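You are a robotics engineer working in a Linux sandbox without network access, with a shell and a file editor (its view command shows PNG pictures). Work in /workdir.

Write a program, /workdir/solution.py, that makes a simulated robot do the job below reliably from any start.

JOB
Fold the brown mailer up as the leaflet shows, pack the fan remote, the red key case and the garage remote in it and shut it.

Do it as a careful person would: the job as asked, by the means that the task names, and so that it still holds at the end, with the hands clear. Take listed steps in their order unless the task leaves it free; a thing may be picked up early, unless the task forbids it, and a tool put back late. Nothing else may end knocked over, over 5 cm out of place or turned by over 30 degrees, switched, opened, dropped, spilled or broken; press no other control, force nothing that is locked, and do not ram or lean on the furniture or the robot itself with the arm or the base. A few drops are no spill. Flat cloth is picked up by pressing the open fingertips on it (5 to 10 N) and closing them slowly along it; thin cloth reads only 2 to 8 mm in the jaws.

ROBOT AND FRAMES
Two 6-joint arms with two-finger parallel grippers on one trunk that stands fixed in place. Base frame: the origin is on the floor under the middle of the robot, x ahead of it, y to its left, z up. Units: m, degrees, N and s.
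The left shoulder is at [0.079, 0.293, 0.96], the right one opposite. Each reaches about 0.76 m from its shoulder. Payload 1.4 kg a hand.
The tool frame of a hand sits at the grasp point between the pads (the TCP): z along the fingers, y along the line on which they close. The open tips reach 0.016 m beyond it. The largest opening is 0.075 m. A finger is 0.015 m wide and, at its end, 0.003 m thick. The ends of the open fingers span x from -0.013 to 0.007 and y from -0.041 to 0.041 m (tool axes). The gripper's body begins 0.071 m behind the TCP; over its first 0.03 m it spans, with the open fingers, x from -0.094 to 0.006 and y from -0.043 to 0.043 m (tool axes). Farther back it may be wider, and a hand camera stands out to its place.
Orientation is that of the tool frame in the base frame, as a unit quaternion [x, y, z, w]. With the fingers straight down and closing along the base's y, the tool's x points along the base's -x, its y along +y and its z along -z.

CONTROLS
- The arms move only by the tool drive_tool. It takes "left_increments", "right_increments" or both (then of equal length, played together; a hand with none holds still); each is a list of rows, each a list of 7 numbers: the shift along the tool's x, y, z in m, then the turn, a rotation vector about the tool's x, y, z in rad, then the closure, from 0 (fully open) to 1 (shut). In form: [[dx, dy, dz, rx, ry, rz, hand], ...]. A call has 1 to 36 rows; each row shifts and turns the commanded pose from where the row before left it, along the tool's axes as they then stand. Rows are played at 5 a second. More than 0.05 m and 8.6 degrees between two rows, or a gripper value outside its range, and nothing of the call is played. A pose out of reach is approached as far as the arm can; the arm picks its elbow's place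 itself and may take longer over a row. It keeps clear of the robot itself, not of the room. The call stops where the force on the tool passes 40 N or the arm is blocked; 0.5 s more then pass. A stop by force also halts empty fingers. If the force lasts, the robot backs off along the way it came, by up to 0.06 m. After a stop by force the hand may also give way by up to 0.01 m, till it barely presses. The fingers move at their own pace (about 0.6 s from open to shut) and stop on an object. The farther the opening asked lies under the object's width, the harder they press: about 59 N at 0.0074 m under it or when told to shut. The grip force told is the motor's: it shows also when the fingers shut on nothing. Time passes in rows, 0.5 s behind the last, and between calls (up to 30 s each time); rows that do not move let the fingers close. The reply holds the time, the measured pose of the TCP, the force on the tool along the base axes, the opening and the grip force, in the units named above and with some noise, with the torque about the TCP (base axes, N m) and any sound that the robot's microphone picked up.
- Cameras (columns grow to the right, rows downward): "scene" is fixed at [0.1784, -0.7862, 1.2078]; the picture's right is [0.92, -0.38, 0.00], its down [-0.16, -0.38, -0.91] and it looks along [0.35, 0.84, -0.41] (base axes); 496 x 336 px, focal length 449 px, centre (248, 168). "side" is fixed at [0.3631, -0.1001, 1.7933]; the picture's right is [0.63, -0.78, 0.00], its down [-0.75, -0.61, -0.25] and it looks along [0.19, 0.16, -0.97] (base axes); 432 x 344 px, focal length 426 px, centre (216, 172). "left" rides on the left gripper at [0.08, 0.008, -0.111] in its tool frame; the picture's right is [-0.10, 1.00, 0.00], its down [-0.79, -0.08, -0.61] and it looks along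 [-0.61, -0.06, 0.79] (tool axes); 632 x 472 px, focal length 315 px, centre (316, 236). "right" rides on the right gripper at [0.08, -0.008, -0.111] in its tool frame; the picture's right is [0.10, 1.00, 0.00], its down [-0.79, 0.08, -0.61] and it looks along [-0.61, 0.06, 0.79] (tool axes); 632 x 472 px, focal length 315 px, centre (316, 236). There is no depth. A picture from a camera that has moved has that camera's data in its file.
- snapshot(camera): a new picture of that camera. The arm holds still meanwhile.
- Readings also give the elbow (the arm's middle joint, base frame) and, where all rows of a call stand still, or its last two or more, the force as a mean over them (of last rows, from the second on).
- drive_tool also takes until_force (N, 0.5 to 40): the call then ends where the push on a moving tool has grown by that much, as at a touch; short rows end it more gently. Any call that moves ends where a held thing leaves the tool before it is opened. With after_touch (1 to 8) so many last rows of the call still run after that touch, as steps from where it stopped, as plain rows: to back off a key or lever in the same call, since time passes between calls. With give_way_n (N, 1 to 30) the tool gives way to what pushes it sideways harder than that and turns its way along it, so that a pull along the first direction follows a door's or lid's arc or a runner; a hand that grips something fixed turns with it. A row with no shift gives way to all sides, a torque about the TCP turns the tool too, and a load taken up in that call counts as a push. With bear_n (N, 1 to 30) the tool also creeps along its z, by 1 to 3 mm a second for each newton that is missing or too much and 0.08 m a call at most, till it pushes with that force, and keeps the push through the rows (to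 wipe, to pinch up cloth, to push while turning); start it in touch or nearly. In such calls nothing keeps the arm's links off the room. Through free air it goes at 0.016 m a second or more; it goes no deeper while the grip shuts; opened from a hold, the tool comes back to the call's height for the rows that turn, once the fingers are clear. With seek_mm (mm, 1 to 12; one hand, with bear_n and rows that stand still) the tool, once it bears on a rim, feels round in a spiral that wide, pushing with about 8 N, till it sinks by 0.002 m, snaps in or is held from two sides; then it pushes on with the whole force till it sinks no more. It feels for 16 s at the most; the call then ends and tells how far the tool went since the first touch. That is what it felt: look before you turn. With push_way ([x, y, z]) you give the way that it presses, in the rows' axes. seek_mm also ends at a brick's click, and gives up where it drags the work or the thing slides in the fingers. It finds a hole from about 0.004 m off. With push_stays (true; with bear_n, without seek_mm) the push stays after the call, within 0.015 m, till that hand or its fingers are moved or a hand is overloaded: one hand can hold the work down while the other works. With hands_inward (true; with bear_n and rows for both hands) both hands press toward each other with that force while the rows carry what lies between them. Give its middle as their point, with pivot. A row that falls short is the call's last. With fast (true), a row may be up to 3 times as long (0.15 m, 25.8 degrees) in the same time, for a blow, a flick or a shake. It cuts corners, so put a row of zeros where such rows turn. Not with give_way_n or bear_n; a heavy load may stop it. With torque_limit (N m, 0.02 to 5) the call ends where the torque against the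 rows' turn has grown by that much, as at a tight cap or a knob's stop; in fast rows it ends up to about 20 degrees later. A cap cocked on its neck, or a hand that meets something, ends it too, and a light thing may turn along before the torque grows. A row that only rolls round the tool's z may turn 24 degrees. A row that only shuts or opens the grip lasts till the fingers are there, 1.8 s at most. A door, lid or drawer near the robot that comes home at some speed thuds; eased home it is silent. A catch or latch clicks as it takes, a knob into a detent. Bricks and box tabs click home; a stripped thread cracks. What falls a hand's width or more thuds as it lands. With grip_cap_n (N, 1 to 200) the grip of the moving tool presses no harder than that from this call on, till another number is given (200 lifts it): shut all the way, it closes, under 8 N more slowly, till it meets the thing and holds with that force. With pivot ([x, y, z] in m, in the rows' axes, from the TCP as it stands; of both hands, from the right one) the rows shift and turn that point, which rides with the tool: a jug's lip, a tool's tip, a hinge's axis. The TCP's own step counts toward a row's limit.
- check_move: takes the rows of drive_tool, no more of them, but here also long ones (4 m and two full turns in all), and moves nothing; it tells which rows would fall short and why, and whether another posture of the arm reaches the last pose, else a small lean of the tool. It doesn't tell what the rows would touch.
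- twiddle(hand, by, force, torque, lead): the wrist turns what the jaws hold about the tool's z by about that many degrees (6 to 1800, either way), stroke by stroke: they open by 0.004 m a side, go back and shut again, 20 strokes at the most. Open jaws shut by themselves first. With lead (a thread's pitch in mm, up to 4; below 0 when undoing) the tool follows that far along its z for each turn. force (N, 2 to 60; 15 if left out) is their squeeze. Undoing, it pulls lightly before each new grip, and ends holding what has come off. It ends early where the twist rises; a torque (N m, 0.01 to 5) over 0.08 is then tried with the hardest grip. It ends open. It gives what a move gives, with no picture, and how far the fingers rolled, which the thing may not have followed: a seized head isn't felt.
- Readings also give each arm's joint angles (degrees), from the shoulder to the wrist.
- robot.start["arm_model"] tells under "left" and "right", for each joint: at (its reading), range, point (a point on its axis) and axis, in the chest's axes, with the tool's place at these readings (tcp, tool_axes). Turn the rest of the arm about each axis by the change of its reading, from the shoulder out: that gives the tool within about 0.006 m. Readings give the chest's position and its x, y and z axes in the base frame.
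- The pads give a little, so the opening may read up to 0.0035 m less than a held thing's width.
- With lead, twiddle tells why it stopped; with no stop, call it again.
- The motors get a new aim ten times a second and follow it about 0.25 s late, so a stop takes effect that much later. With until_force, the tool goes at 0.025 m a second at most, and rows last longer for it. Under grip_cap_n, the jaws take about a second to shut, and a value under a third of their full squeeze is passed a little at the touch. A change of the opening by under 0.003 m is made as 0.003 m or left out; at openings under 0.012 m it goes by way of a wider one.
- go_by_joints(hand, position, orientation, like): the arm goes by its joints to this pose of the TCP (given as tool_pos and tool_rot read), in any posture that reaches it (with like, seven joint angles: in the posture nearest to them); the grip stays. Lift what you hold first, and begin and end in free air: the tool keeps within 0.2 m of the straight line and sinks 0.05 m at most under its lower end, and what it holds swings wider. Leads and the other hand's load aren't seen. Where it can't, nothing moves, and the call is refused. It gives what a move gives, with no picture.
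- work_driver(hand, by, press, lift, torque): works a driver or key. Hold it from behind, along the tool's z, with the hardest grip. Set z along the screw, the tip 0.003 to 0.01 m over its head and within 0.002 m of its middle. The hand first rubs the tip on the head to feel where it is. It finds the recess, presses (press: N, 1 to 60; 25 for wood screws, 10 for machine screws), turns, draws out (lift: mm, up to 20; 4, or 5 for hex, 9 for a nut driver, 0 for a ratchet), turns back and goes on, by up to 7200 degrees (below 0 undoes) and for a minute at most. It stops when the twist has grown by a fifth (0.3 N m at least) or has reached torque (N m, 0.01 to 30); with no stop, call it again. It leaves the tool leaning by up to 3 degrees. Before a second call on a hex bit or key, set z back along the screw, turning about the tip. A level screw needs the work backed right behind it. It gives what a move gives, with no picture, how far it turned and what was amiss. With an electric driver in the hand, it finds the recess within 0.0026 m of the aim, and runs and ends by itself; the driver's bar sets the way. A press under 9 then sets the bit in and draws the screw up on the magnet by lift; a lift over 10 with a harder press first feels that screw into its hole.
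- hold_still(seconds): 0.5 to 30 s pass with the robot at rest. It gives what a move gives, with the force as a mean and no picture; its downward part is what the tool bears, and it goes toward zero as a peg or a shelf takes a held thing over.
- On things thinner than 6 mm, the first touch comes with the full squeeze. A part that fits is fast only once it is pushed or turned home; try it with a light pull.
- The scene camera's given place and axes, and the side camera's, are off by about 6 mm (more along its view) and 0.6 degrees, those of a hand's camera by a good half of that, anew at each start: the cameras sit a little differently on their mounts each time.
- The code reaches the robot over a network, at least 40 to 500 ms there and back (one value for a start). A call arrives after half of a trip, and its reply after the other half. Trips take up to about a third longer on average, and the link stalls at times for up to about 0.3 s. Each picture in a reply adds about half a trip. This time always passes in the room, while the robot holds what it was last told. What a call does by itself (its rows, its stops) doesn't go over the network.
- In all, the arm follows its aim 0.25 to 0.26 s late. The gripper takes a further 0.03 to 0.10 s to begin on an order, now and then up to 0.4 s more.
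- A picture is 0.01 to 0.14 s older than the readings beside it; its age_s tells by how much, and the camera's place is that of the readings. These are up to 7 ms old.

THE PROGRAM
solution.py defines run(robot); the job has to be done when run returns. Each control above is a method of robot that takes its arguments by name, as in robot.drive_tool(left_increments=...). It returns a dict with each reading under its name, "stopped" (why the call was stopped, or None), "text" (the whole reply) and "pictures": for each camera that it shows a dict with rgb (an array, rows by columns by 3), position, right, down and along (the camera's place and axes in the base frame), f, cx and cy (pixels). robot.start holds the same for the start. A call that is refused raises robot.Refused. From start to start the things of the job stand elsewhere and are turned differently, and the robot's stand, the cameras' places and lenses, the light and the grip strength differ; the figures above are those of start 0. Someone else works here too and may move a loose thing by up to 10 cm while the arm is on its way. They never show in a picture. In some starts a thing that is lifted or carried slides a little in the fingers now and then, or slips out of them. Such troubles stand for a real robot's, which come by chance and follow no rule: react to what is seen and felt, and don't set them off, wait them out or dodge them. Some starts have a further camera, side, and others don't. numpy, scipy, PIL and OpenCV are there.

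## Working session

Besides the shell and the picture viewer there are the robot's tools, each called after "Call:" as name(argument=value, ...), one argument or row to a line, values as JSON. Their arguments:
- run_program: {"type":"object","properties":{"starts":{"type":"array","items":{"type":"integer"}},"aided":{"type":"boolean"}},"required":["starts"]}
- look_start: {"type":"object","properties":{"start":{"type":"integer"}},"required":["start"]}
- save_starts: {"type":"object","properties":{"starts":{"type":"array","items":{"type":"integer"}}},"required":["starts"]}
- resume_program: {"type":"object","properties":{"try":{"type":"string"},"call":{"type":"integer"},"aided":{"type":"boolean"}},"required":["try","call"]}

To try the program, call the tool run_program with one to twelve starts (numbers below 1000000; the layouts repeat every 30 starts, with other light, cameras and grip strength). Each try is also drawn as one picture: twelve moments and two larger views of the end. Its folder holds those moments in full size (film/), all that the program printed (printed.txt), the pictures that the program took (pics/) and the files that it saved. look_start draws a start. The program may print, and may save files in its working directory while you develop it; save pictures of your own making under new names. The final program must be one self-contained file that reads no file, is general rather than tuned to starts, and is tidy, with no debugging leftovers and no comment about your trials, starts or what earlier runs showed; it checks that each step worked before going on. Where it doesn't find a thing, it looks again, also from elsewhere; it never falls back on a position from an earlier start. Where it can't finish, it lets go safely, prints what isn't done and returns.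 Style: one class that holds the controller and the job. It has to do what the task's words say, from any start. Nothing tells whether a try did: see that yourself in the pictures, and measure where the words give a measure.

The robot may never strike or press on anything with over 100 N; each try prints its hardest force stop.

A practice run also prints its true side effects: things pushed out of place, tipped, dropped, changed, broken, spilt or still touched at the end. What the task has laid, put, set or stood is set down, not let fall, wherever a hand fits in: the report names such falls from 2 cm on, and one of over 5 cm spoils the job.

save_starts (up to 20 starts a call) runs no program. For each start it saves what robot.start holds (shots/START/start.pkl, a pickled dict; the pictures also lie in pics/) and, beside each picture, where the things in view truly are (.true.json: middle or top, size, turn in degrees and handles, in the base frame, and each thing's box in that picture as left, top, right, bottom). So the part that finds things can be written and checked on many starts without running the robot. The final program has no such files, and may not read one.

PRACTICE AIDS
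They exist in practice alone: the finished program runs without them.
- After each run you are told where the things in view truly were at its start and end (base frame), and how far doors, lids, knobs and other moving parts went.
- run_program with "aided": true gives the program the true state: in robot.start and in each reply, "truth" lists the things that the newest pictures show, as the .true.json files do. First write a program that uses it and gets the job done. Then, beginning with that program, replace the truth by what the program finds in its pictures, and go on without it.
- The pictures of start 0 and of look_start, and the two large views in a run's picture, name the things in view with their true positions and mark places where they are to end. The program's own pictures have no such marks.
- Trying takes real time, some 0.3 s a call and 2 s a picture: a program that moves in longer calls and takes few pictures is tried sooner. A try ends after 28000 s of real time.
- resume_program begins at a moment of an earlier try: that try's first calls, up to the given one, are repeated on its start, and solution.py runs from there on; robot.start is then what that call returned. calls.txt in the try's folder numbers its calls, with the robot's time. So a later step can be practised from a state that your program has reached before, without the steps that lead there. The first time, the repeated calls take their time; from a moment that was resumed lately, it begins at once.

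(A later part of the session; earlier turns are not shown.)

Call:
run_program(
  starts=[30,26,12,27,31,43],
  aided=true,
)

```text
start 30: the program ran to its end; ended at 1397 s after 854 calls; force stops 0; side effects: none; picture: runs/114_start30/film.png
truly, at the start (base frame, m): brown mailer middle [0.464, 0.022, 0.741], turned -70.0 degrees; fan remote middle [0.676, 0.229, 0.748], turned -110.0 degrees; brown mailer inside top [0.467, 0.024, 0.743], turned -70.0 degrees; red key case middle [0.539, -0.32, 0.748], turned 126.0 degrees; garage remote middle [0.455, 0.303, 0.748], turned 173.0 degrees; brown mailer right front ear middle [0.419, -0.117, 0.741], turned to -0.0 degrees (shut 90.0, open 0.0); brown mailer front wall middle [0.379, -0.008, 0.741], turned to 0.0 degrees (shut 90.0, open 0.0); brown mailer right outer wall middle [0.506, -0.095, 0.741], turned to -0.0 degrees (shut 90.0, open 0.0); brown mailer right wall top middle [0.518, -0.128, 0.741], turned to 0.0 degrees (shut 90.0, open 0.0); brown mailer left front ear middle [0.34, 0.101, 0.741], turned to -0.0 degrees (shut 90.0, open 0.0); brown mailer right inner wall middle [0.53, -0.16, 0.741], turned to 0.0 degrees (shut 90.0, open 0.0); brown mailer left outer wall middle [0.421, 0.14, 0.741], turned to -0.0 degrees (shut 90.0, open 0.0); brown mailer right back ear middle [0.587, -0.057, 0.741], turned to 0.0 degrees (shut 90.0, open 0.0); brown mailer back wall middle [0.549, 0.053, 0.741], turned to -0.0 degrees (shut 90.0, open 0.0); brown mailer left wall top middle [0.41, 0.173, 0.741], turned to 0.0 degrees (shut 90.0, open 0.0); brown mailer left inner wall middle [0.398, 0.205, 0.741], turned to 0.0 degrees (shut 90.0, open 0.0)
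truly, at the end (base frame, m): brown mailer middle [0.398, -0.01, 0.741], turned -89.0 degrees; fan remote middle [0.41, 0.042, 0.751], turned -90.0 degrees; brown mailer inside top [0.402, -0.009, 0.743], turned -89.0 degrees; red key case middle [0.403, -0.062, 0.751], turned 91.0 degrees; garage remote middle [0.404, -0.009, 0.751], turned -89.0 degrees; brown mailer right wall top middle [0.4, -0.1, 0.805], turned to 90.3 degrees (shut 90.0, open 0.0); brown mailer right front ear middle [0.367, -0.1, 0.772], turned to 89.5 degrees (shut 90.0, open 0.0); brown mailer left wall top middle [0.396, 0.081, 0.805], turned to 90.3 degrees (shut 90.0, open 0.0); brown mailer right outer wall middle [0.4, -0.103, 0.773], turned to 89.6 degrees (shut 90.0, open 0.0); brown mailer right lid wing middle [0.4, -0.092, 0.78], turned to 89.0 degrees (shut 90.0, open 0.0); brown mailer right inner wall middle [0.4, -0.096, 0.773], turned to 89.0 degrees (shut 90.0, open 0.0); brown mailer left front ear middle [0.363, 0.08, 0.772], turned to 89.5 degrees (shut 90.0, open 0.0); brown mailer left outer wall middle [0.396, 0.084, 0.773], turned to 89.6 degrees (shut 90.0, open 0.0); brown mailer right back ear middle [0.432, -0.099, 0.771], turned to 89.5 degrees (shut 90.0, open 0.0); brown mailer left lid wing middle [0.396, 0.073, 0.78], turned to 89.3 degrees (shut 90.0, open 0.0); brown mailer left inner wall middle [0.396, 0.077, 0.773], turned to 89.1 degrees (shut 90.0, open 0.0)
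truly, parts that move: brown mailer right front ear turns from 90 (shut) to 0 (open) degrees: -0 at the start, -0 to 162.9 on the way, 89.5 at the end; brown mailer front wall turns from 90 (shut) to 0 (open) degrees: 0 at the start, 0 to 106.2 on the way, 89.3 at the end; brown mailer right outer wall turns from 90 (shut) to 0 (open) degrees: -0 at the start, -1 to 98.6 on the way, 89.6 at the end; brown mailer right wall top turns from 90 (shut) to 0 (open) degrees: 0 at the start, -1.8 to 94.2 on the way, 90.3 at the end; brown mailer left front ear turns from 90 (shut) to 0 (open) degrees: -0 at the start, -0 to 165.8 on the way, 89.5 at the end; brown mailer right inner wall turns from 90 (shut) to 0 (open) degrees: 0 at the start, 0 to 134.9 on the way, 89 at the end; brown mailer left outer wall turns from 90 (shut) to 0 (open) degrees: -0 at the start, -0.1 to 94.5 on the way, 89.6 at the end; brown mailer right back ear turns from 90 (shut) to 0 (open) degrees: 0 at the start, 0 to 159.6 on the way, 89.5 at the end
ok lift_back:4 lift_front:2 lift_side1:2 shut_lid:4 | last [('shut_lid',)]

start 26: the program ran to its end; ended at 1360 s after 751 calls; force stops 0; side effects: none; picture: runs/114_start26/film.png
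truly, at the start (base frame, m): brown mailer middle [0.459, 0.017, 0.741], turned -96.0 degrees; fan remote middle [0.595, 0.283, 0.748], turned 73.0 degrees; brown mailer inside top [0.463, 0.017, 0.743], turned -96.0 degrees; red key case middle [0.685, -0.278, 0.748], turned -153.0 degrees; garage remote middle [0.657, 0.203, 0.748], turned 99.0 degrees; brown mailer right front ear middle [0.359, -0.09, 0.741], turned to -0.0 degrees (shut 90.0, open 0.0); brown mailer right outer wall middle [0.447, -0.107, 0.741], turned to -0.0 degrees (shut 90.0, open 0.0); brown mailer right wall top middle [0.444, -0.142, 0.741], turned to 0.0 degrees (shut 90.0, open 0.0); brown mailer front wall middle [0.37, 0.026, 0.741], turned to 0.0 degrees (shut 90.0, open 0.0); brown mailer right inner wall middle [0.44, -0.176, 0.741], turned to 0.0 degrees (shut 90.0, open 0.0); brown mailer right back ear middle [0.537, -0.107, 0.741], turned to 0.0 degrees (shut 90.0, open 0.0); brown mailer left front ear middle [0.382, 0.142, 0.741], turned to -0.0 degrees (shut 90.0, open 0.0); brown mailer back wall middle [0.55, 0.009, 0.741], turned to -0.0 degrees (shut 90.0, open 0.0); brown mailer left outer wall middle [0.472, 0.142, 0.741], turned to -0.0 degrees (shut 90.0, open 0.0); brown mailer right lid wing middle [0.628, -0.105, 0.741], turned to 0.0 degrees (shut 90.0, open 0.0); brown mailer left wall top middle [0.475, 0.176, 0.741], turned to 0.0 degrees (shut 90.0, open 0.0)
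truly, at the end (base frame, m): brown mailer middle [0.42, -0.006, 0.741], turned -92.0 degrees; fan remote middle [0.42, 0.051, 0.751], turned 89.0 degrees; brown mailer inside top [0.424, -0.006, 0.743], turned -92.0 degrees; red key case middle [0.423, -0.054, 0.751], turned -92.0 degrees; garage remote middle [0.43, -0.002, 0.751], turned 88.0 degrees; brown mailer right wall top middle [0.417, -0.097, 0.804], turned to 90.9 degrees (shut 90.0, open 0.0); brown mailer right front ear middle [0.384, -0.095, 0.772], turned to 89.5 degrees (shut 90.0, open 0.0); brown mailer right outer wall middle [0.417, -0.1, 0.773], turned to 89.6 degrees (shut 90.0, open 0.0); brown mailer right lid wing middle [0.418, -0.089, 0.779], turned to 89.4 degrees (shut 90.0, open 0.0); brown mailer right inner wall middle [0.417, -0.093, 0.773], turned to 88.4 degrees (shut 90.0, open 0.0); brown mailer right back ear middle [0.449, -0.097, 0.771], turned to 89.5 degrees (shut 90.0, open 0.0); brown mailer left wall top middle [0.423, 0.084, 0.805], turned to 89.7 degrees (shut 90.0, open 0.0); brown mailer left front ear middle [0.39, 0.085, 0.772], turned to 89.6 degrees (shut 90.0, open 0.0); brown mailer left outer wall middle [0.423, 0.087, 0.773], turned to 89.6 degrees (shut 90.0, open 0.0); brown mailer left lid wing middle [0.424, 0.076, 0.779], turned to 89.1 degrees (shut 90.0, open 0.0); brown mailer left inner wall middle [0.423, 0.08, 0.774], turned to 89.6 degrees (shut 90.0, open 0.0)
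truly, parts that move: brown mailer right front ear turns from 90 (shut) to 0 (open) degrees: -0 at the start, -0 to 162.1 on the way, 89.5 at the end; brown mailer right outer wall turns from 90 (shut) to 0 (open) degrees: -0 at the start, -0.4 to 97.1 on the way, 89.6 at the end; brown mailer right wall top turns from 90 (shut) to 0 (open) degrees: 0 at the start, -3.8 to 97.1 on the way, 90.9 at the end; brown mailer front wall turns from 90 (shut) to 0 (open) degrees: 0 at the start, 0 to 106.4 on the way, 89.2 at the end; brown mailer right inner wall turns from 90 (shut) to 0 (open) degrees: 0 at the start, 0 to 109.3 on the way, 88.4 at the end; brown mailer right back ear turns from 90 (shut) to 0 (open) degrees: 0 at the start, 0 to 151.9 on the way, 89.5 at the end; brown mailer left front ear turns from 90 (shut) to 0 (open) degrees: -0 at the start, -0 to 171.7 on the way, 89.6 at the end; brown mailer back wall turns from 90 (shut) to 0 (open) degrees: -0 at the start, -0 to 110.3 on the way, 91.2 at the end
ok lift_back:2 packred:2 crease_wing-1:2 | last [('shut_lid',)]

start 12: the program ran to its end; ended at 1646 s after 797 calls; force stops 0; side effects: none; picture: runs/114_start12/film.png
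truly, at the start (base frame, m): brown mailer middle [0.441, -0.063, 0.741], turned -179.0 degrees; fan remote middle [0.345, 0.188, 0.748], turned 146.0 degrees; brown mailer inside top [0.441, -0.067, 0.743], turned -179.0 degrees; red key case middle [0.285, -0.38, 0.748], turned -51.0 degrees; garage remote middle [0.392, 0.319, 0.748], turned -47.0 degrees; brown mailer right back ear middle [0.327, -0.155, 0.741], turned to 0.0 degrees (shut 90.0, open 0.0); brown mailer right wall top middle [0.281, -0.067, 0.741], turned to 0.0 degrees (shut 90.0, open 0.0); brown mailer right outer wall middle [0.316, -0.066, 0.741], turned to -0.0 degrees (shut 90.0, open 0.0); brown mailer right inner wall middle [0.247, -0.067, 0.741], turned to 0.0 degrees (shut 90.0, open 0.0); brown mailer right lid wing middle [0.34, -0.245, 0.741], turned to 0.0 degrees (shut 90.0, open 0.0); brown mailer right front ear middle [0.323, 0.024, 0.741], turned to -0.0 degrees (shut 90.0, open 0.0); brown mailer back wall middle [0.443, -0.153, 0.741], turned to -0.0 degrees (shut 90.0, open 0.0); brown mailer lid middle [0.446, -0.242, 0.741], turned to -0.0 degrees (shut 90.0, open 0.0); brown mailer front wall middle [0.439, 0.027, 0.741], turned to 0.0 degrees (shut 90.0, open 0.0); brown mailer tuck flap middle [0.448, -0.327, 0.741], turned to -0.0 degrees (shut 90.0, open 0.0); brown mailer left back ear middle [0.56, -0.149, 0.741], turned to 0.0 degrees (shut 90.0, open 0.0)
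truly, at the end (base frame, m): brown mailer middle [0.383, -0.002, 0.741], turned -91.0 degrees; fan remote middle [0.385, 0.049, 0.751], turned 88.0 degrees; brown mailer inside top [0.387, -0.002, 0.743], turned -91.0 degrees; red key case middle [0.388, -0.05, 0.751], turned -92.0 degrees; garage remote middle [0.39, -0.001, 0.751], turned -93.0 degrees; brown mailer right wall top middle [0.381, -0.092, 0.805], turned to 90.3 degrees (shut 90.0, open 0.0); brown mailer left wall top middle [0.385, 0.088, 0.805], turned to 90.3 degrees (shut 90.0, open 0.0); brown mailer left front ear middle [0.352, 0.088, 0.772], turned to 89.8 degrees (shut 90.0, open 0.0); brown mailer right front ear middle [0.348, -0.092, 0.772], turned to 89.5 degrees (shut 90.0, open 0.0); brown mailer right outer wall middle [0.381, -0.096, 0.773], turned to 89.6 degrees (shut 90.0, open 0.0); brown mailer left outer wall middle [0.385, 0.091, 0.773], turned to 89.6 degrees (shut 90.0, open 0.0); brown mailer right lid wing middle [0.381, -0.084, 0.781], turned to 89.5 degrees (shut 90.0, open 0.0); brown mailer left lid wing middle [0.384, 0.079, 0.781], turned to 91.8 degrees (shut 90.0, open 0.0); brown mailer right inner wall middle [0.381, -0.089, 0.773], turned to 89.0 degrees (shut 90.0, open 0.0); brown mailer left inner wall middle [0.385, 0.084, 0.773], turned to 89.1 degrees (shut 90.0, open 0.0); brown mailer right back ear middle [0.413, -0.093, 0.771], turned to 89.5 degrees (shut 90.0, open 0.0)
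truly, parts that move: brown mailer right back ear turns from 90 (shut) to 0 (open) degrees: 0 at the start, 0 to 157.9 on the way, 89.5 at the end; brown mailer right wall top turns from 90 (shut) to 0 (open) degrees: 0 at the start, -3.3 to 94.1 on the way, 90.3 at the end; brown mailer right outer wall turns from 90 (shut) to 0 (open) degrees: -0 at the start, -0.4 to 98.1 on the way, 89.6 at the end; brown mailer right inner wall turns from 90 (shut) to 0 (open) degrees: 0 at the start, 0 to 134.6 on the way, 89 at the end; brown mailer right lid wing turns from 90 (shut) to 0 (open) degrees: 0 at the start, -0.2 to 152.2 on the way, 89.5 at the end; brown mailer right front ear turns from 90 (shut) to 0 (open) degrees: -0 at the start, -0 to 156.6 on the way, 89.5 at the end; brown mailer back wall turns from 90 (shut) to 0 (open) degrees: -0 at the start, -0 to 112.9 on the way, 91.1 at the end; brown mailer lid turns from 90 (shut) to 0 (open) degrees: -0 at the start, -10.1 to 91.2 on the way, 89.5 at the end
ok drag:4 lift_back:2 lift_front:2 lift_side1:3 shut_lid:2 | last [('shut_lid',)]

start 27: the program ran to its end; ended at 1480 s after 826 calls; force stops 0; side effects: none; picture: runs/114_start27/film.png
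truly, at the start (base frame, m): brown mailer middle [0.402, 0.173, 0.741], turned -119.0 degrees; fan remote middle [0.585, 0.322, 0.748], turned 4.0 degrees; brown mailer inside top [0.406, 0.171, 0.743], turned -119.0 degrees; red key case middle [0.379, -0.214, 0.748], turned 9.0 degrees; garage remote middle [0.311, 0.407, 0.748], turned 123.0 degrees; brown mailer right inner wall middle [0.308, 0.003, 0.741], turned to 0.0 degrees (shut 90.0, open 0.0); brown mailer right wall top middle [0.325, 0.033, 0.741], turned to 0.0 degrees (shut 90.0, open 0.0); brown mailer right outer wall middle [0.342, 0.063, 0.741], turned to -0.0 degrees (shut 90.0, open 0.0); brown mailer right front ear middle [0.268, 0.114, 0.741], turned to -0.0 degrees (shut 90.0, open 0.0); brown mailer right back ear middle [0.424, 0.028, 0.741], turned to 0.0 degrees (shut 90.0, open 0.0); brown mailer front wall middle [0.323, 0.216, 0.741], turned to 0.0 degrees (shut 90.0, open 0.0); brown mailer left front ear middle [0.38, 0.318, 0.741], turned to -0.0 degrees (shut 90.0, open 0.0); brown mailer right lid wing middle [0.509, -0.006, 0.741], turned to 0.0 degrees (shut 90.0, open 0.0); brown mailer left outer wall middle [0.462, 0.282, 0.741], turned to -0.0 degrees (shut 90.0, open 0.0); brown mailer back wall middle [0.481, 0.129, 0.741], turned to -0.0 degrees (shut 90.0, open 0.0); brown mailer left wall top middle [0.479, 0.313, 0.741], turned to 0.0 degrees (shut 90.0, open 0.0)
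truly, at the end (base frame, m): brown mailer middle [0.412, -0.024, 0.741], turned -94.0 degrees; fan remote middle [0.418, 0.027, 0.751], turned 84.0 degrees; red key case middle [0.414, -0.076, 0.751], turned -93.0 degrees; garage remote middle [0.415, -0.022, 0.751], turned 85.0 degrees; brown mailer right wall top middle [0.406, -0.114, 0.805], turned to 89.7 degrees (shut 90.0, open 0.0); brown mailer right front ear middle [0.373, -0.112, 0.772], turned to 89.5 degrees (shut 90.0, open 0.0); brown mailer right outer wall middle [0.406, -0.118, 0.773], turned to 89.6 degrees (shut 90.0, open 0.0); brown mailer right lid wing middle [0.408, -0.105, 0.779], turned to 92.6 degrees (shut 90.0, open 0.0); brown mailer right inner wall middle [0.407, -0.11, 0.774], turned to 89.7 degrees (shut 90.0, open 0.0); brown mailer left wall top middle [0.418, 0.066, 0.804], turned to 90.5 degrees (shut 90.0, open 0.0); brown mailer left front ear middle [0.385, 0.068, 0.772], turned to 89.5 degrees (shut 90.0, open 0.0); brown mailer left outer wall middle [0.419, 0.069, 0.773], turned to 89.6 degrees (shut 90.0, open 0.0); brown mailer left lid wing middle [0.418, 0.058, 0.779], turned to 89.1 degrees (shut 90.0, open 0.0); brown mailer left inner wall middle [0.418, 0.062, 0.773], turned to 88.9 degrees (shut 90.0, open 0.0); brown mailer left back ear middle [0.45, 0.063, 0.771], turned to 89.5 degrees (shut 90.0, open 0.0); brown mailer lid middle [0.413, -0.024, 0.802], turned to 91.1 degrees (shut 90.0, open 0.0)
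truly, parts that move: brown mailer right inner wall turns from 90 (shut) to 0 (open) degrees: 0 at the start, 0 to 135.6 on the way, 89.7 at the end; brown mailer right wall top turns from 90 (shut) to 0 (open) degrees: 0 at the start, -1.5 to 94.2 on the way, 89.7 at the end; brown mailer right outer wall turns from 90 (shut) to 0 (open) degrees: -0 at the start, -0.7 to 95.6 on the way, 89.6 at the end; brown mailer right front ear turns from 90 (shut) to 0 (open) degrees: -0 at the start, -0 to 160.6 on the way, 89.5 at the end; brown mailer right back ear turns from 90 (shut) to 0 (open) degrees: 0 at the start, 0 to 153.2 on the way, 89.5 at the end; brown mailer front wall turns from 90 (shut) to 0 (open) degrees: 0 at the start, 0 to 106.3 on the way, 89.2 at the end; brown mailer left front ear turns from 90 (shut) to 0 (open) degrees: -0 at the start, -0 to 172 on the way, 89.5 at the end; brown mailer right lid wing turns from 90 (shut) to 0 (open) degrees: 0 at the start, -0.1 to 157.4 on the way, 92.6 at the end
ok drag:3 lift_back:3 lift_front:2 lift_side1:2 packfan:2 packgar:2 | last [('shut_lid',)]

start 31: the program ran to its end; ended at 1027 s after 620 calls; force stops 0; side effects: garage remote was dropped, not set down; garage remote was let fall 7 cm into its place; picture: runs/114_start31/film.png
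truly, at the start (base frame, m): brown mailer middle [0.377, -0.056, 0.741], turned -107.0 degrees; fan remote middle [0.597, 0.233, 0.748], turned 32.0 degrees; brown mailer inside top [0.381, -0.057, 0.743], turned -107.0 degrees; red key case middle [0.495, -0.349, 0.748], turned 28.0 degrees; garage remote middle [0.407, 0.297, 0.748], turned -54.0 degrees; brown mailer left front ear middle [0.325, 0.081, 0.741], turned to -0.0 degrees (shut 90.0, open 0.0); brown mailer right front ear middle [0.258, -0.142, 0.741], turned to -0.0 degrees (shut 90.0, open 0.0); brown mailer right outer wall middle [0.341, -0.176, 0.741], turned to -0.0 degrees (shut 90.0, open 0.0); brown mailer right wall top middle [0.332, -0.209, 0.741], turned to 0.0 degrees (shut 90.0, open 0.0); brown mailer front wall middle [0.291, -0.03, 0.741], turned to 0.0 degrees (shut 90.0, open 0.0); brown mailer right inner wall middle [0.322, -0.242, 0.741], turned to 0.0 degrees (shut 90.0, open 0.0); brown mailer left wall top middle [0.422, 0.097, 0.741], turned to 0.0 degrees (shut 90.0, open 0.0); brown mailer left outer wall middle [0.413, 0.064, 0.741], turned to -0.0 degrees (shut 90.0, open 0.0); brown mailer left inner wall middle [0.432, 0.13, 0.741], turned to 0.0 degrees (shut 90.0, open 0.0); brown mailer right back ear middle [0.429, -0.193, 0.741], turned to 0.0 degrees (shut 90.0, open 0.0); brown mailer back wall middle [0.464, -0.082, 0.741], turned to -0.0 degrees (shut 90.0, open 0.0)
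truly, at the end (base frame, m): brown mailer middle [0.425, -0.008, 0.741], turned -89.0 degrees; fan remote middle [0.423, 0.04, 0.751], turned 91.0 degrees; brown mailer inside top [0.429, -0.008, 0.743], turned -89.0 degrees; red key case middle [0.43, -0.056, 0.751], turned 92.0 degrees; garage remote middle [0.42, 0.229, 0.748], turned -84.0 degrees; pod dome middle [0.46, -0.53, 0.756], turned -90.0 degrees; pod dome middle [0.532, -0.53, 0.756], turned -90.0 degrees; pod dome middle [0.46, -0.602, 0.756], turned -90.0 degrees; brown mailer right lid wing middle [0.486, -0.112, 0.863], turned to -1.5 degrees (shut 90.0, open 0.0); brown mailer left lid wing middle [0.482, 0.098, 0.863], turned to 0.0 degrees (shut 90.0, open 0.0); pod dome middle [0.532, -0.602, 0.756], turned -90.0 degrees; herb garden deck middle [0.35, -0.645, 0.755], turned -90.0 degrees; brown mailer right wall top middle [0.427, -0.098, 0.804], turned to 91.8 degrees (shut 90.0, open 0.0); brown mailer left wall top middle [0.423, 0.082, 0.804], turned to 92.9 degrees (shut 90.0, open 0.0); brown mailer right front ear middle [0.394, -0.099, 0.772], turned to 89.6 degrees (shut 90.0, open 0.0); brown mailer right outer wall middle [0.427, -0.101, 0.773], turned to 89.6 degrees (shut 90.0, open 0.0)
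truly, parts that move: brown mailer left front ear turns from 90 (shut) to 0 (open) degrees: -0 at the start, -0 to 169.7 on the way, 90 at the end; brown mailer right front ear turns from 90 (shut) to 0 (open) degrees: -0 at the start, -0 to 158.7 on the way, 89.6 at the end; brown mailer right outer wall turns from 90 (shut) to 0 (open) degrees: -0 at the start, -0.1 to 98.1 on the way, 89.6 at the end; brown mailer right wall top turns from 90 (shut) to 0 (open) degrees: 0 at the start, -1.7 to 94.1 on the way, 91.8 at the end; brown mailer front wall turns from 90 (shut) to 0 (open) degrees: 0 at the start, 0 to 104.1 on the way, 89.4 at the end; brown mailer right inner wall turns from 90 (shut) to 0 (open) degrees: 0 at the start, 0 to 138.1 on the way, 87.6 at the end; brown mailer left wall top turns from 90 (shut) to 0 (open) degrees: 0 at the start, -1.9 to 94.2 on the way, 92.9 at the end; brown mailer left outer wall turns from 90 (shut) to 0 (open) degrees: -0 at the start, -0.1 to 94.9 on the way, 89.6 at the end
RuntimeError('the garage remote was not found') drag:2 lift_back:2 lift_front:2 packfan:2 packgar:2 | last [('pack', 'garage remote')]

start 43: the program ran to its end; ended at 1494 s after 788 calls; force stops 0; side effects: none; picture: runs/114_start43/film.png
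truly, at the start (base frame, m): brown mailer middle [0.449, -0.037, 0.741], turned 131.0 degrees; fan remote middle [0.635, 0.268, 0.748], turned -66.0 degrees; brown mailer inside top [0.446, -0.04, 0.743], turned 131.0 degrees; red key case middle [0.5, -0.407, 0.748], turned -155.0 degrees; garage remote middle [0.418, 0.197, 0.748], turned 172.0 degrees; brown mailer right inner wall middle [0.322, 0.109, 0.741], turned to 0.0 degrees (shut 90.0, open 0.0); brown mailer right wall top middle [0.344, 0.083, 0.741], turned to 0.0 degrees (shut 90.0, open 0.0); brown mailer right outer wall middle [0.367, 0.057, 0.741], turned to -0.0 degrees (shut 90.0, open 0.0); brown mailer right lid wing middle [0.244, -0.076, 0.741], turned to -0.0 degrees (shut 90.0, open 0.0); brown mailer right front ear middle [0.44, 0.109, 0.741], turned to -0.0 degrees (shut 90.0, open 0.0); brown mailer lid middle [0.314, -0.155, 0.741], turned to -0.0 degrees (shut 90.0, open 0.0); brown mailer tuck flap middle [0.25, -0.211, 0.741], turned to -0.0 degrees (shut 90.0, open 0.0); brown mailer right back ear middle [0.306, -0.008, 0.741], turned to 0.0 degrees (shut 90.0, open 0.0); brown mailer back wall middle [0.381, -0.097, 0.741], turned to -0.0 degrees (shut 90.0, open 0.0); brown mailer left lid wing middle [0.383, -0.235, 0.741], turned to 0.0 degrees (shut 90.0, open 0.0); brown mailer left back ear middle [0.459, -0.183, 0.741], turned to 0.0 degrees (shut 90.0, open 0.0)
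truly, at the end (base frame, m): brown mailer middle [0.394, -0.005, 0.741], turned -88.0 degrees; fan remote middle [0.404, 0.05, 0.751], turned -92.0 degrees; brown mailer inside top [0.398, -0.005, 0.743], turned -88.0 degrees; red key case middle [0.394, -0.053, 0.751], turned -89.0 degrees; garage remote middle [0.401, 0.0, 0.751], turned -89.0 degrees; brown mailer left wall top middle [0.392, 0.085, 0.804], turned to 91.1 degrees (shut 90.0, open 0.0); brown mailer right wall top middle [0.397, -0.095, 0.805], turned to 90.3 degrees (shut 90.0, open 0.0); brown mailer left front ear middle [0.358, 0.084, 0.772], turned to 89.5 degrees (shut 90.0, open 0.0); brown mailer right front ear middle [0.364, -0.096, 0.772], turned to 89.5 degrees (shut 90.0, open 0.0); brown mailer left outer wall middle [0.391, 0.089, 0.773], turned to 89.6 degrees (shut 90.0, open 0.0); brown mailer left lid wing middle [0.392, 0.077, 0.78], turned to 91.3 degrees (shut 90.0, open 0.0); brown mailer left inner wall middle [0.392, 0.082, 0.773], turned to 88.2 degrees (shut 90.0, open 0.0); brown mailer right outer wall middle [0.397, -0.098, 0.773], turned to 89.6 degrees (shut 90.0, open 0.0); brown mailer right lid wing middle [0.397, -0.086, 0.78], turned to 91.8 degrees (shut 90.0, open 0.0); brown mailer right inner wall middle [0.397, -0.091, 0.773], turned to 89.1 degrees (shut 90.0, open 0.0); brown mailer left back ear middle [0.424, 0.086, 0.771], turned to 89.5 degrees (shut 90.0, open 0.0)
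truly, parts that move: brown mailer right inner wall turns from 90 (shut) to 0 (open) degrees: 0 at the start, 0 to 136.1 on the way, 89.1 at the end; brown mailer right wall top turns from 90 (shut) to 0 (open) degrees: 0 at the start, -1.6 to 94.1 on the way, 90.3 at the end; brown mailer right outer wall turns from 90 (shut) to 0 (open) degrees: -0 at the start, -0.2 to 97.6 on the way, 89.6 at the end; brown mailer right lid wing turns from 90 (shut) to 0 (open) degrees: -0 at the start, -0.1 to 155.8 on the way, 91.8 at the end; brown mailer right front ear turns from 90 (shut) to 0 (open) degrees: -0 at the start, -0 to 162.3 on the way, 89.5 at the end; brown mailer lid turns from 90 (shut) to 0 (open) degrees: -0 at the start, -9.3 to 91.1 on the way, 90.2 at the end; brown mailer tuck flap turns from 90 (shut) to 0 (open) degrees: -0 at the start, -2.8 to 151.5 on the way, 90.8 at the end; brown mailer right back ear turns from 90 (shut) to 0 (open) degrees: 0 at the start, 0 to 158.9 on the way, 93.6 at the end
ok drag:8 lift_back:2 lift_front:2 | last [('shut_lid',)]
```

```bash
cd /workdir && cp old/c15b/solution_run102.py solution.py; for d in runs/114_start*; do echo "$d $(grep -h ' edge ' $d/trace.txt)"; grep -h "^[a-z_]*: \|WARN.*UNREACH\|WARN.*HANDS" $d/trace.txt | cut -c1-90 | sed 's/WARN [0-9]*//' | sort | uniq -c | head -5; grep -h "pinched\|lid 58\|pressed" $d/trace.txt | sed 's/tip.*other\[[^]]*\]//; s/  */ /g' | tr '\n' ';'; echo; done
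```

```text
runs/114_start12   46 edge 195.0 far 705.0 best 413 handy 413
 761 . [247] pinched r : LID4 TF138 d[-0. -1.] 0 tilt 0; 767 . [248] lid 58 push 3.6 w 28.5: LID59 TF144 d[-11. 1.] 1 tilt 0; 775 . [250] pressed r : LID91 d[-21. 1.] -3 tilt 0; 790 . [257] pressed r : LID91 TF91 d[ 1. -1.] 0 tilt 0;
runs/114_start26   76 edge 320.0 far 825.0 best 391 handy 391
      1    UNREACH -3 ('right', array([ 21.,  71.,  26.,  88.,  65., -97.]))
      1    UNREACH -3 ('right', array([ 21.,  71.,  26.,  88.,  65., -98.]))
      1    UNREACH -4 ('right', array([ 25.,  52.,  26.,  88.,  60., -60.]))
      1    UNREACH -6 ('right', array([25., 67., 39., 88., 92., -7.]))
      1    UNREACH -9 ('right', array([ 25.,  69.,  26.,  88.,  90., -65.]))
 730 . [245] pinched r : LID7 TF136 d[1. 1.] -0 tilt 0; 736 . [246] lid 58 push 2.6 w 29.4: LID62 TF129 d[1. 0.] -0 tilt 0; 744 . [248] pressed r : LID91 d[-4. 1.] -2 tilt 0;
runs/114_start27   38 edge 230.0 far 725.0 best 397 handy 397
 802 . [254] pinched r : LID4 TF137 d[0. 0.] 0 tilt 0; 811 . [255] lid 58 push 2.9 w 28.0: LID63 TF132 d[-2. 0.] -1 tilt 0; 819 . [257] pressed r : LID91 d[-5. 1.] -3 tilt 0;
runs/114_start30   38 edge 350.0 far 850.0 best 421 handy 403
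      1    UNREACH -3 ('right', array([ 16.,  46.,  38.,  88.,  51., -70.]))
      1    UNREACH -4 ('right', array([ 15.,  45.,  38.,  88.,  51., -70.]))
      1    UNREACH -4 ('right', array([ 25.,  52.,  26.,  88.,  59., -59.]))
 785 . [248] pinched r : LID4 TF146 d[-0. 1.] -0 tilt 0; 794 . [249] lid 58 push 4.4 w 29.2: LID51 TF148 d[-15. 3.] -0 tilt 0; 802 . [251] pressed r : LID91 d[-22. 3.] -2 tilt 0; 817 . [258] pressed r : LID91 TF92 d[ 1. -0.] -1 tilt 0; 832 . [265] pressed r : LID91 TF91 d[1. 0.] -1 tilt 0; 847 . [272] pressed r : LID91 TF92 d[ 1. -0.] -0 tilt 0;
runs/114_start31   38 edge 230.0 far 740.0 best 399 handy 399
      1 pack: a thing slipped out of the fingers
      1 pack: the garage remote is not where it was

runs/114_start43   40 edge 335.0 far 810.0 best 431 handy 435
      1    UNREACH -3 ('right', array([ 17.,  46.,  37.,  88.,  50., -70.]))
      1    UNREACH -5 ('right', array([ 16.,  45.,  38.,  88.,  50., -71.]))
 767 . [257] pinched r : LID4 TF145 d[ 0. -0.] 0 tilt 0; 773 . [258] lid 58 push 3.3 w 28.6: LID59 TF140 d[-7. 0.] 0 tilt 0; 781 . [260] pressed r : LID91 d[-15. 1.] -3 tilt 0;
```

```bash
cd /workdir && cmp solution.py old/c15b/solution_run102.py && echo restored; f() { sed 's/  */ /g; s/tilt 0//; s/tip.*other\[[^]]*\]//; s/ \. / /' | cut -c1-150; }; awk '/pack garage/{f=1} f' runs/114_start31/trace.txt | f; for r in 30 12 43; do echo "# $r"; awk '/crease_flap/{f=1} f' runs/114_start$r/trace.txt | grep -v "lid [1-47]\|WARN\|bent" | sed 's/| err.*//' | f; done
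```

```text
restored
== 22 pack garage remote call 550 t 946.1 real 905
 552 hover garage remote 37 20.5 -12.4 | err [ 0.3 -1.5] -1.1
pack: the garage remote is not where it was
 559 [190] t959 q307 [411. -2.] 2 | err [0.8 0.3] -0.3
 563 inbox garage remote 7485 #############............############ | err [ 0.3 -1.5] -1.1
 570 seek garage remote [388.7 304.2] 33
 574 seek garage remote [388.9 302.6] 43
 578 seek garage remote [389.2 302.9] 93
== 23 pack garage remote call 578 t 976.7 real 932
 580 hover garage remote 38 2.6 -0.7 | err [ 0.7 -1.8] -1.1
 STOP 591 stopped in row 6 (left hand): the held thing left the tool; the commanded pose is now the measured one
pack: a thing slipped out of the fingers
 601 [207] t1009 q304 [411. -2.] 2 | err [0.9 0.2] -0.3
 605 inbox garage remote 7478 #############............############ | err [-13.3 66. ] 28.9
 612 seek garage remote [ 945.1 -277.1] 2
 616 seek garage remote [ 748.1 -427.9] 4
 620 seek garage remote [ 337.7 -508.9] 15
Traceback (most recent call last):
 File "/workdir/prep.py", line 153, in seek
 raise RuntimeError(f'the {name} was not found')
RuntimeError: the garage remote was not found
== end call 620 t 1026.5 real 970
# 30
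== 28 crease_flap call 741 t 1203.8 real 1211
 769 [242] flap 24.0: LID-7 TF155 d[2. 3.] -0 
 778 [243] t1268 q407 [427. -15.] 4 *TF92 LW89 RW89 
== 29 shut_lid call 779 t 1272.1 real 1300
 785 [248] pinched r : LID4 TF146 d[-0. 1.] -0 
 STOP 789 stopped in row 6 (right hand): the held thing left the tool; the commanded pose is now the measured one
 794 [249] lid 58 push 4.4 w 29.2: LID51 TF148 d[-15. 3.] -0 
 796 [250] lid 66 push 4.1 w 29.2: LID66 TF148 d[-15. 3.] -0 
 802 [251] pressed r : LID91 d[-22. 3.] -2 
 808 [252] t1312 q352 [404. -13.] 2 *LID72 *TF102(+23) LW89 RW89 
== 30 shut_lid call 809 t 1317.4 real 1348
 817 [258] pressed r : LID91 TF92 d[ 1. -0.] -1 
 823 [259] t1340 q350 [404. -13.] 2 *LID76 *TF100(+30) LW89 RW89 
== 31 shut_lid call 824 t 1343.8 real 1370
 832 [265] pressed r : LID91 TF91 d[1. 0.] -1 
 838 [266] t1366 q355 [404. -13.] 2 *LID72 *TF102(+24) LW89 RW89 
== 32 shut_lid call 839 t 1370.3 real 1393
 847 [272] pressed r : LID91 TF92 d[ 1. -0.] -0 
 853 [273] t1393 q324 [404. -14.] 2 *TF91(+32) LW89 RW89 ~LID92 
== end call 854 t 1396.9 real 1420
# 12
== 29 crease_flap call 717 t 1476.2 real 1378
 745 [241] flap 23.7: TF154 d[-0. -0.] 0 
 754 [242] t1554 q376 [407. 2.] 2 *TF92 LW92 RW90 
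== 30 shut_lid call 755 t 1560.0 real 1494
 761 [247] pinched r : LID4 TF138 d[-0. -1.] 0 
 767 [248] lid 58 push 3.6 w 28.5: LID59 TF144 d[-11. 1.] 1 
 769 [249] lid 66 push 3.4 w 28.5: LID67 TF144 d[-11. 1.] 1 
 775 [250] pressed r : LID91 d[-21. 1.] -3 
 781 [251] t1606 q342 [384. 3.] -1 *TF100(+28) LW92 RW90 ~LID77 
== 31 shut_lid call 782 t 1613.5 real 1564
 790 [257] pressed r : LID91 TF91 d[ 1. -1.] 0 
 796 [258] t1640 q293 [385. 3.] -1 *TF91(+40) LW92 RW90 ~LID91 
== end call 797 t 1645.7 real 1599
# 43
== 32 crease_flap call 723 t 1365.0 real 1320
 751 [251] flap 25.0: LID-7 TF152 d[ 0. -1.] 1 
 760 [252] t1439 q373 [444. 4.] 3 *TF90 LW91 RW92 
== 33 shut_lid call 761 t 1444.2 real 1420
 767 [257] pinched r : LID4 TF145 d[ 0. -0.] 0 
 773 [258] lid 58 push 3.3 w 28.6: LID59 TF140 d[-7. 0.] 0 
 775 [259] lid 66 push 3.0 w 28.6: LID69 TF140 d[-7. 0.] 0 
 781 [260] pressed r : LID91 d[-15. 1.] -3 
 787 [261] t1487 q282 [428. 4.] 0 *TF91 LW91 RW92 ~LID92 
== end call 788 t 1493.7 real 1478
```

```bash
cd /workdir && ls && cmp solution.py old/c15b/solution_run102.py && echo same && wc -l core.py see.py prep.py job.py && grep -n "def " job.py
```

```text
__pycache__
bench.py
build.py
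chk.py
col.py
colstat.py
colstat2.py
core.py
crop.py
design.py
dev.py
dev2.py
dev_lid.py
dev_noside.py
dev_noside2.py
dev_roll.py
dev_whole.py
e1.py
ed.py
ends.py
fit0.py
fit1.py
fit2.py
fit3.py
fitcol.py
job.py
job_old1.py
job_v2.py
kin.py
latchstat.py
log.pkl
logs.py
mont.py
old
packstat.py
pics
pinchstat.py
plot.py
pm.py
prep.py
prim.py
reach.py
rig.py
runs
s1.py
see.py
shots
sm.sh
solution.py
start0
steps.py
t1.py
t_brace.py
t_cmd.py
t_dry1.py
t_dry2.py
t_edge.py
t_find.py
t_g.py
t_gap.py
t_hash.py
t_hover.py
t_hover2.py
t_hv3.py
t_in2.py
t_in3.py
t_inbox.py
t_item.py
t_lay.py
t_look.py
t_map.py
t_map2.py
t_maps.py
t_one.py
t_pad.py
t_park.py
t_pick.py
t_r.py
t_range.py
t_range2.py
t_same.py
t_size.py
t_sv.py
t_track.py
top.py
tr.sh
v
zoom.py
same
  430 core.py
  356 see.py
  396 prep.py
  676 job.py
 1858 total
13:def inner_wall(side, *bends):
19:    def __init__(self, robot):
27:    def hold_floor(self, side, x=0.0, y=25.0, hand=facing(0, 30), press=20.0, width=50.0):
29:        def aim(height, force=0.0):
37:    def withdraw(self, side, by=90.0):
40:    def hold_wall(self, side):
42:        def aim(height, width, press=0.0):
53:    def let_go(self, side):
58:    def shift(self):
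60:        def aim(box, side, width):
79:    def pinch_up(self, side, hand, crease, outward, length, angle, end, ahead=18):
88:        def inner(inside, height, tilt, width, force=0.0):
91:        def landed(width, height, force=0.0):
112:    def back_off(self, side):
115:    def lift_back(self):
125:    def raise_back(self):
127:        def aim(angle, force=0.0):
133:        def under(out):
150:    def lift_front(self):
157:    def raise_front(self):
159:        def aim(angle, force=0.0):
178:    def fold_ears(self, side):
188:            def aim(angle, force=0.0):
200:    def lift_side(self, side):
206:    def raise_side(self, side):
210:        def aim(angle, push=0.0, off=0.0):
228:    def brace(self):
233:        def wall(angle, width=0.0, press=0.0):
237:        def ear(angle, bend, width=0.0, press=0.0):
270:    def unbrace(self):
275:    def roll(self, side):
277:        def aim(outer, top, inner, share=1.0, off=0.0):
286:        def cupped(outer, push=0.0, off=0.0):
303:    def latch(self, side):
305:        def astride(height, width, press=0.0, lean=0.0):
333:    def roll_side(self, side):
349:    def seat_wall(self, side):
351:        def aim(height, press=0.0):
362:    def rolled(self, side):
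369:    def held_by(side):
375:    def slot(self, side, name):
383:    def pack(self, name):
405:    def inside(self, pose):
409:    def look_inside(self):
417:    def check_packed(self, name):
435:    def blocks_lid(self, name):
440:    def tidy(self, name):
453:    def bend_flap(self):
455:        def aim(angle, width=0.0):
473:    def crease_flap(self):
475:        def aim(angle, force=0.0, off=0.0):
496:    def bend_wing(self, side):
498:        def aim(angle, width=0.0):
512:    def crease_wing(self, side):
514:        def aim(angle, force=0.0, off=0.0):
534:    def back_up(self):
536:        def aim(x, y, height):
542:    def shut_lid(self):
544:        def inward(lid):
547:        def steer(lid, push=0.0, flap=127.0, off=0.0, loose=0.0):
555:        def press(lid, force):
587:    def next_step(self):
631:    def take_step(self, step, *arguments):
656:    def work(self):
665:    def perform(self):
```

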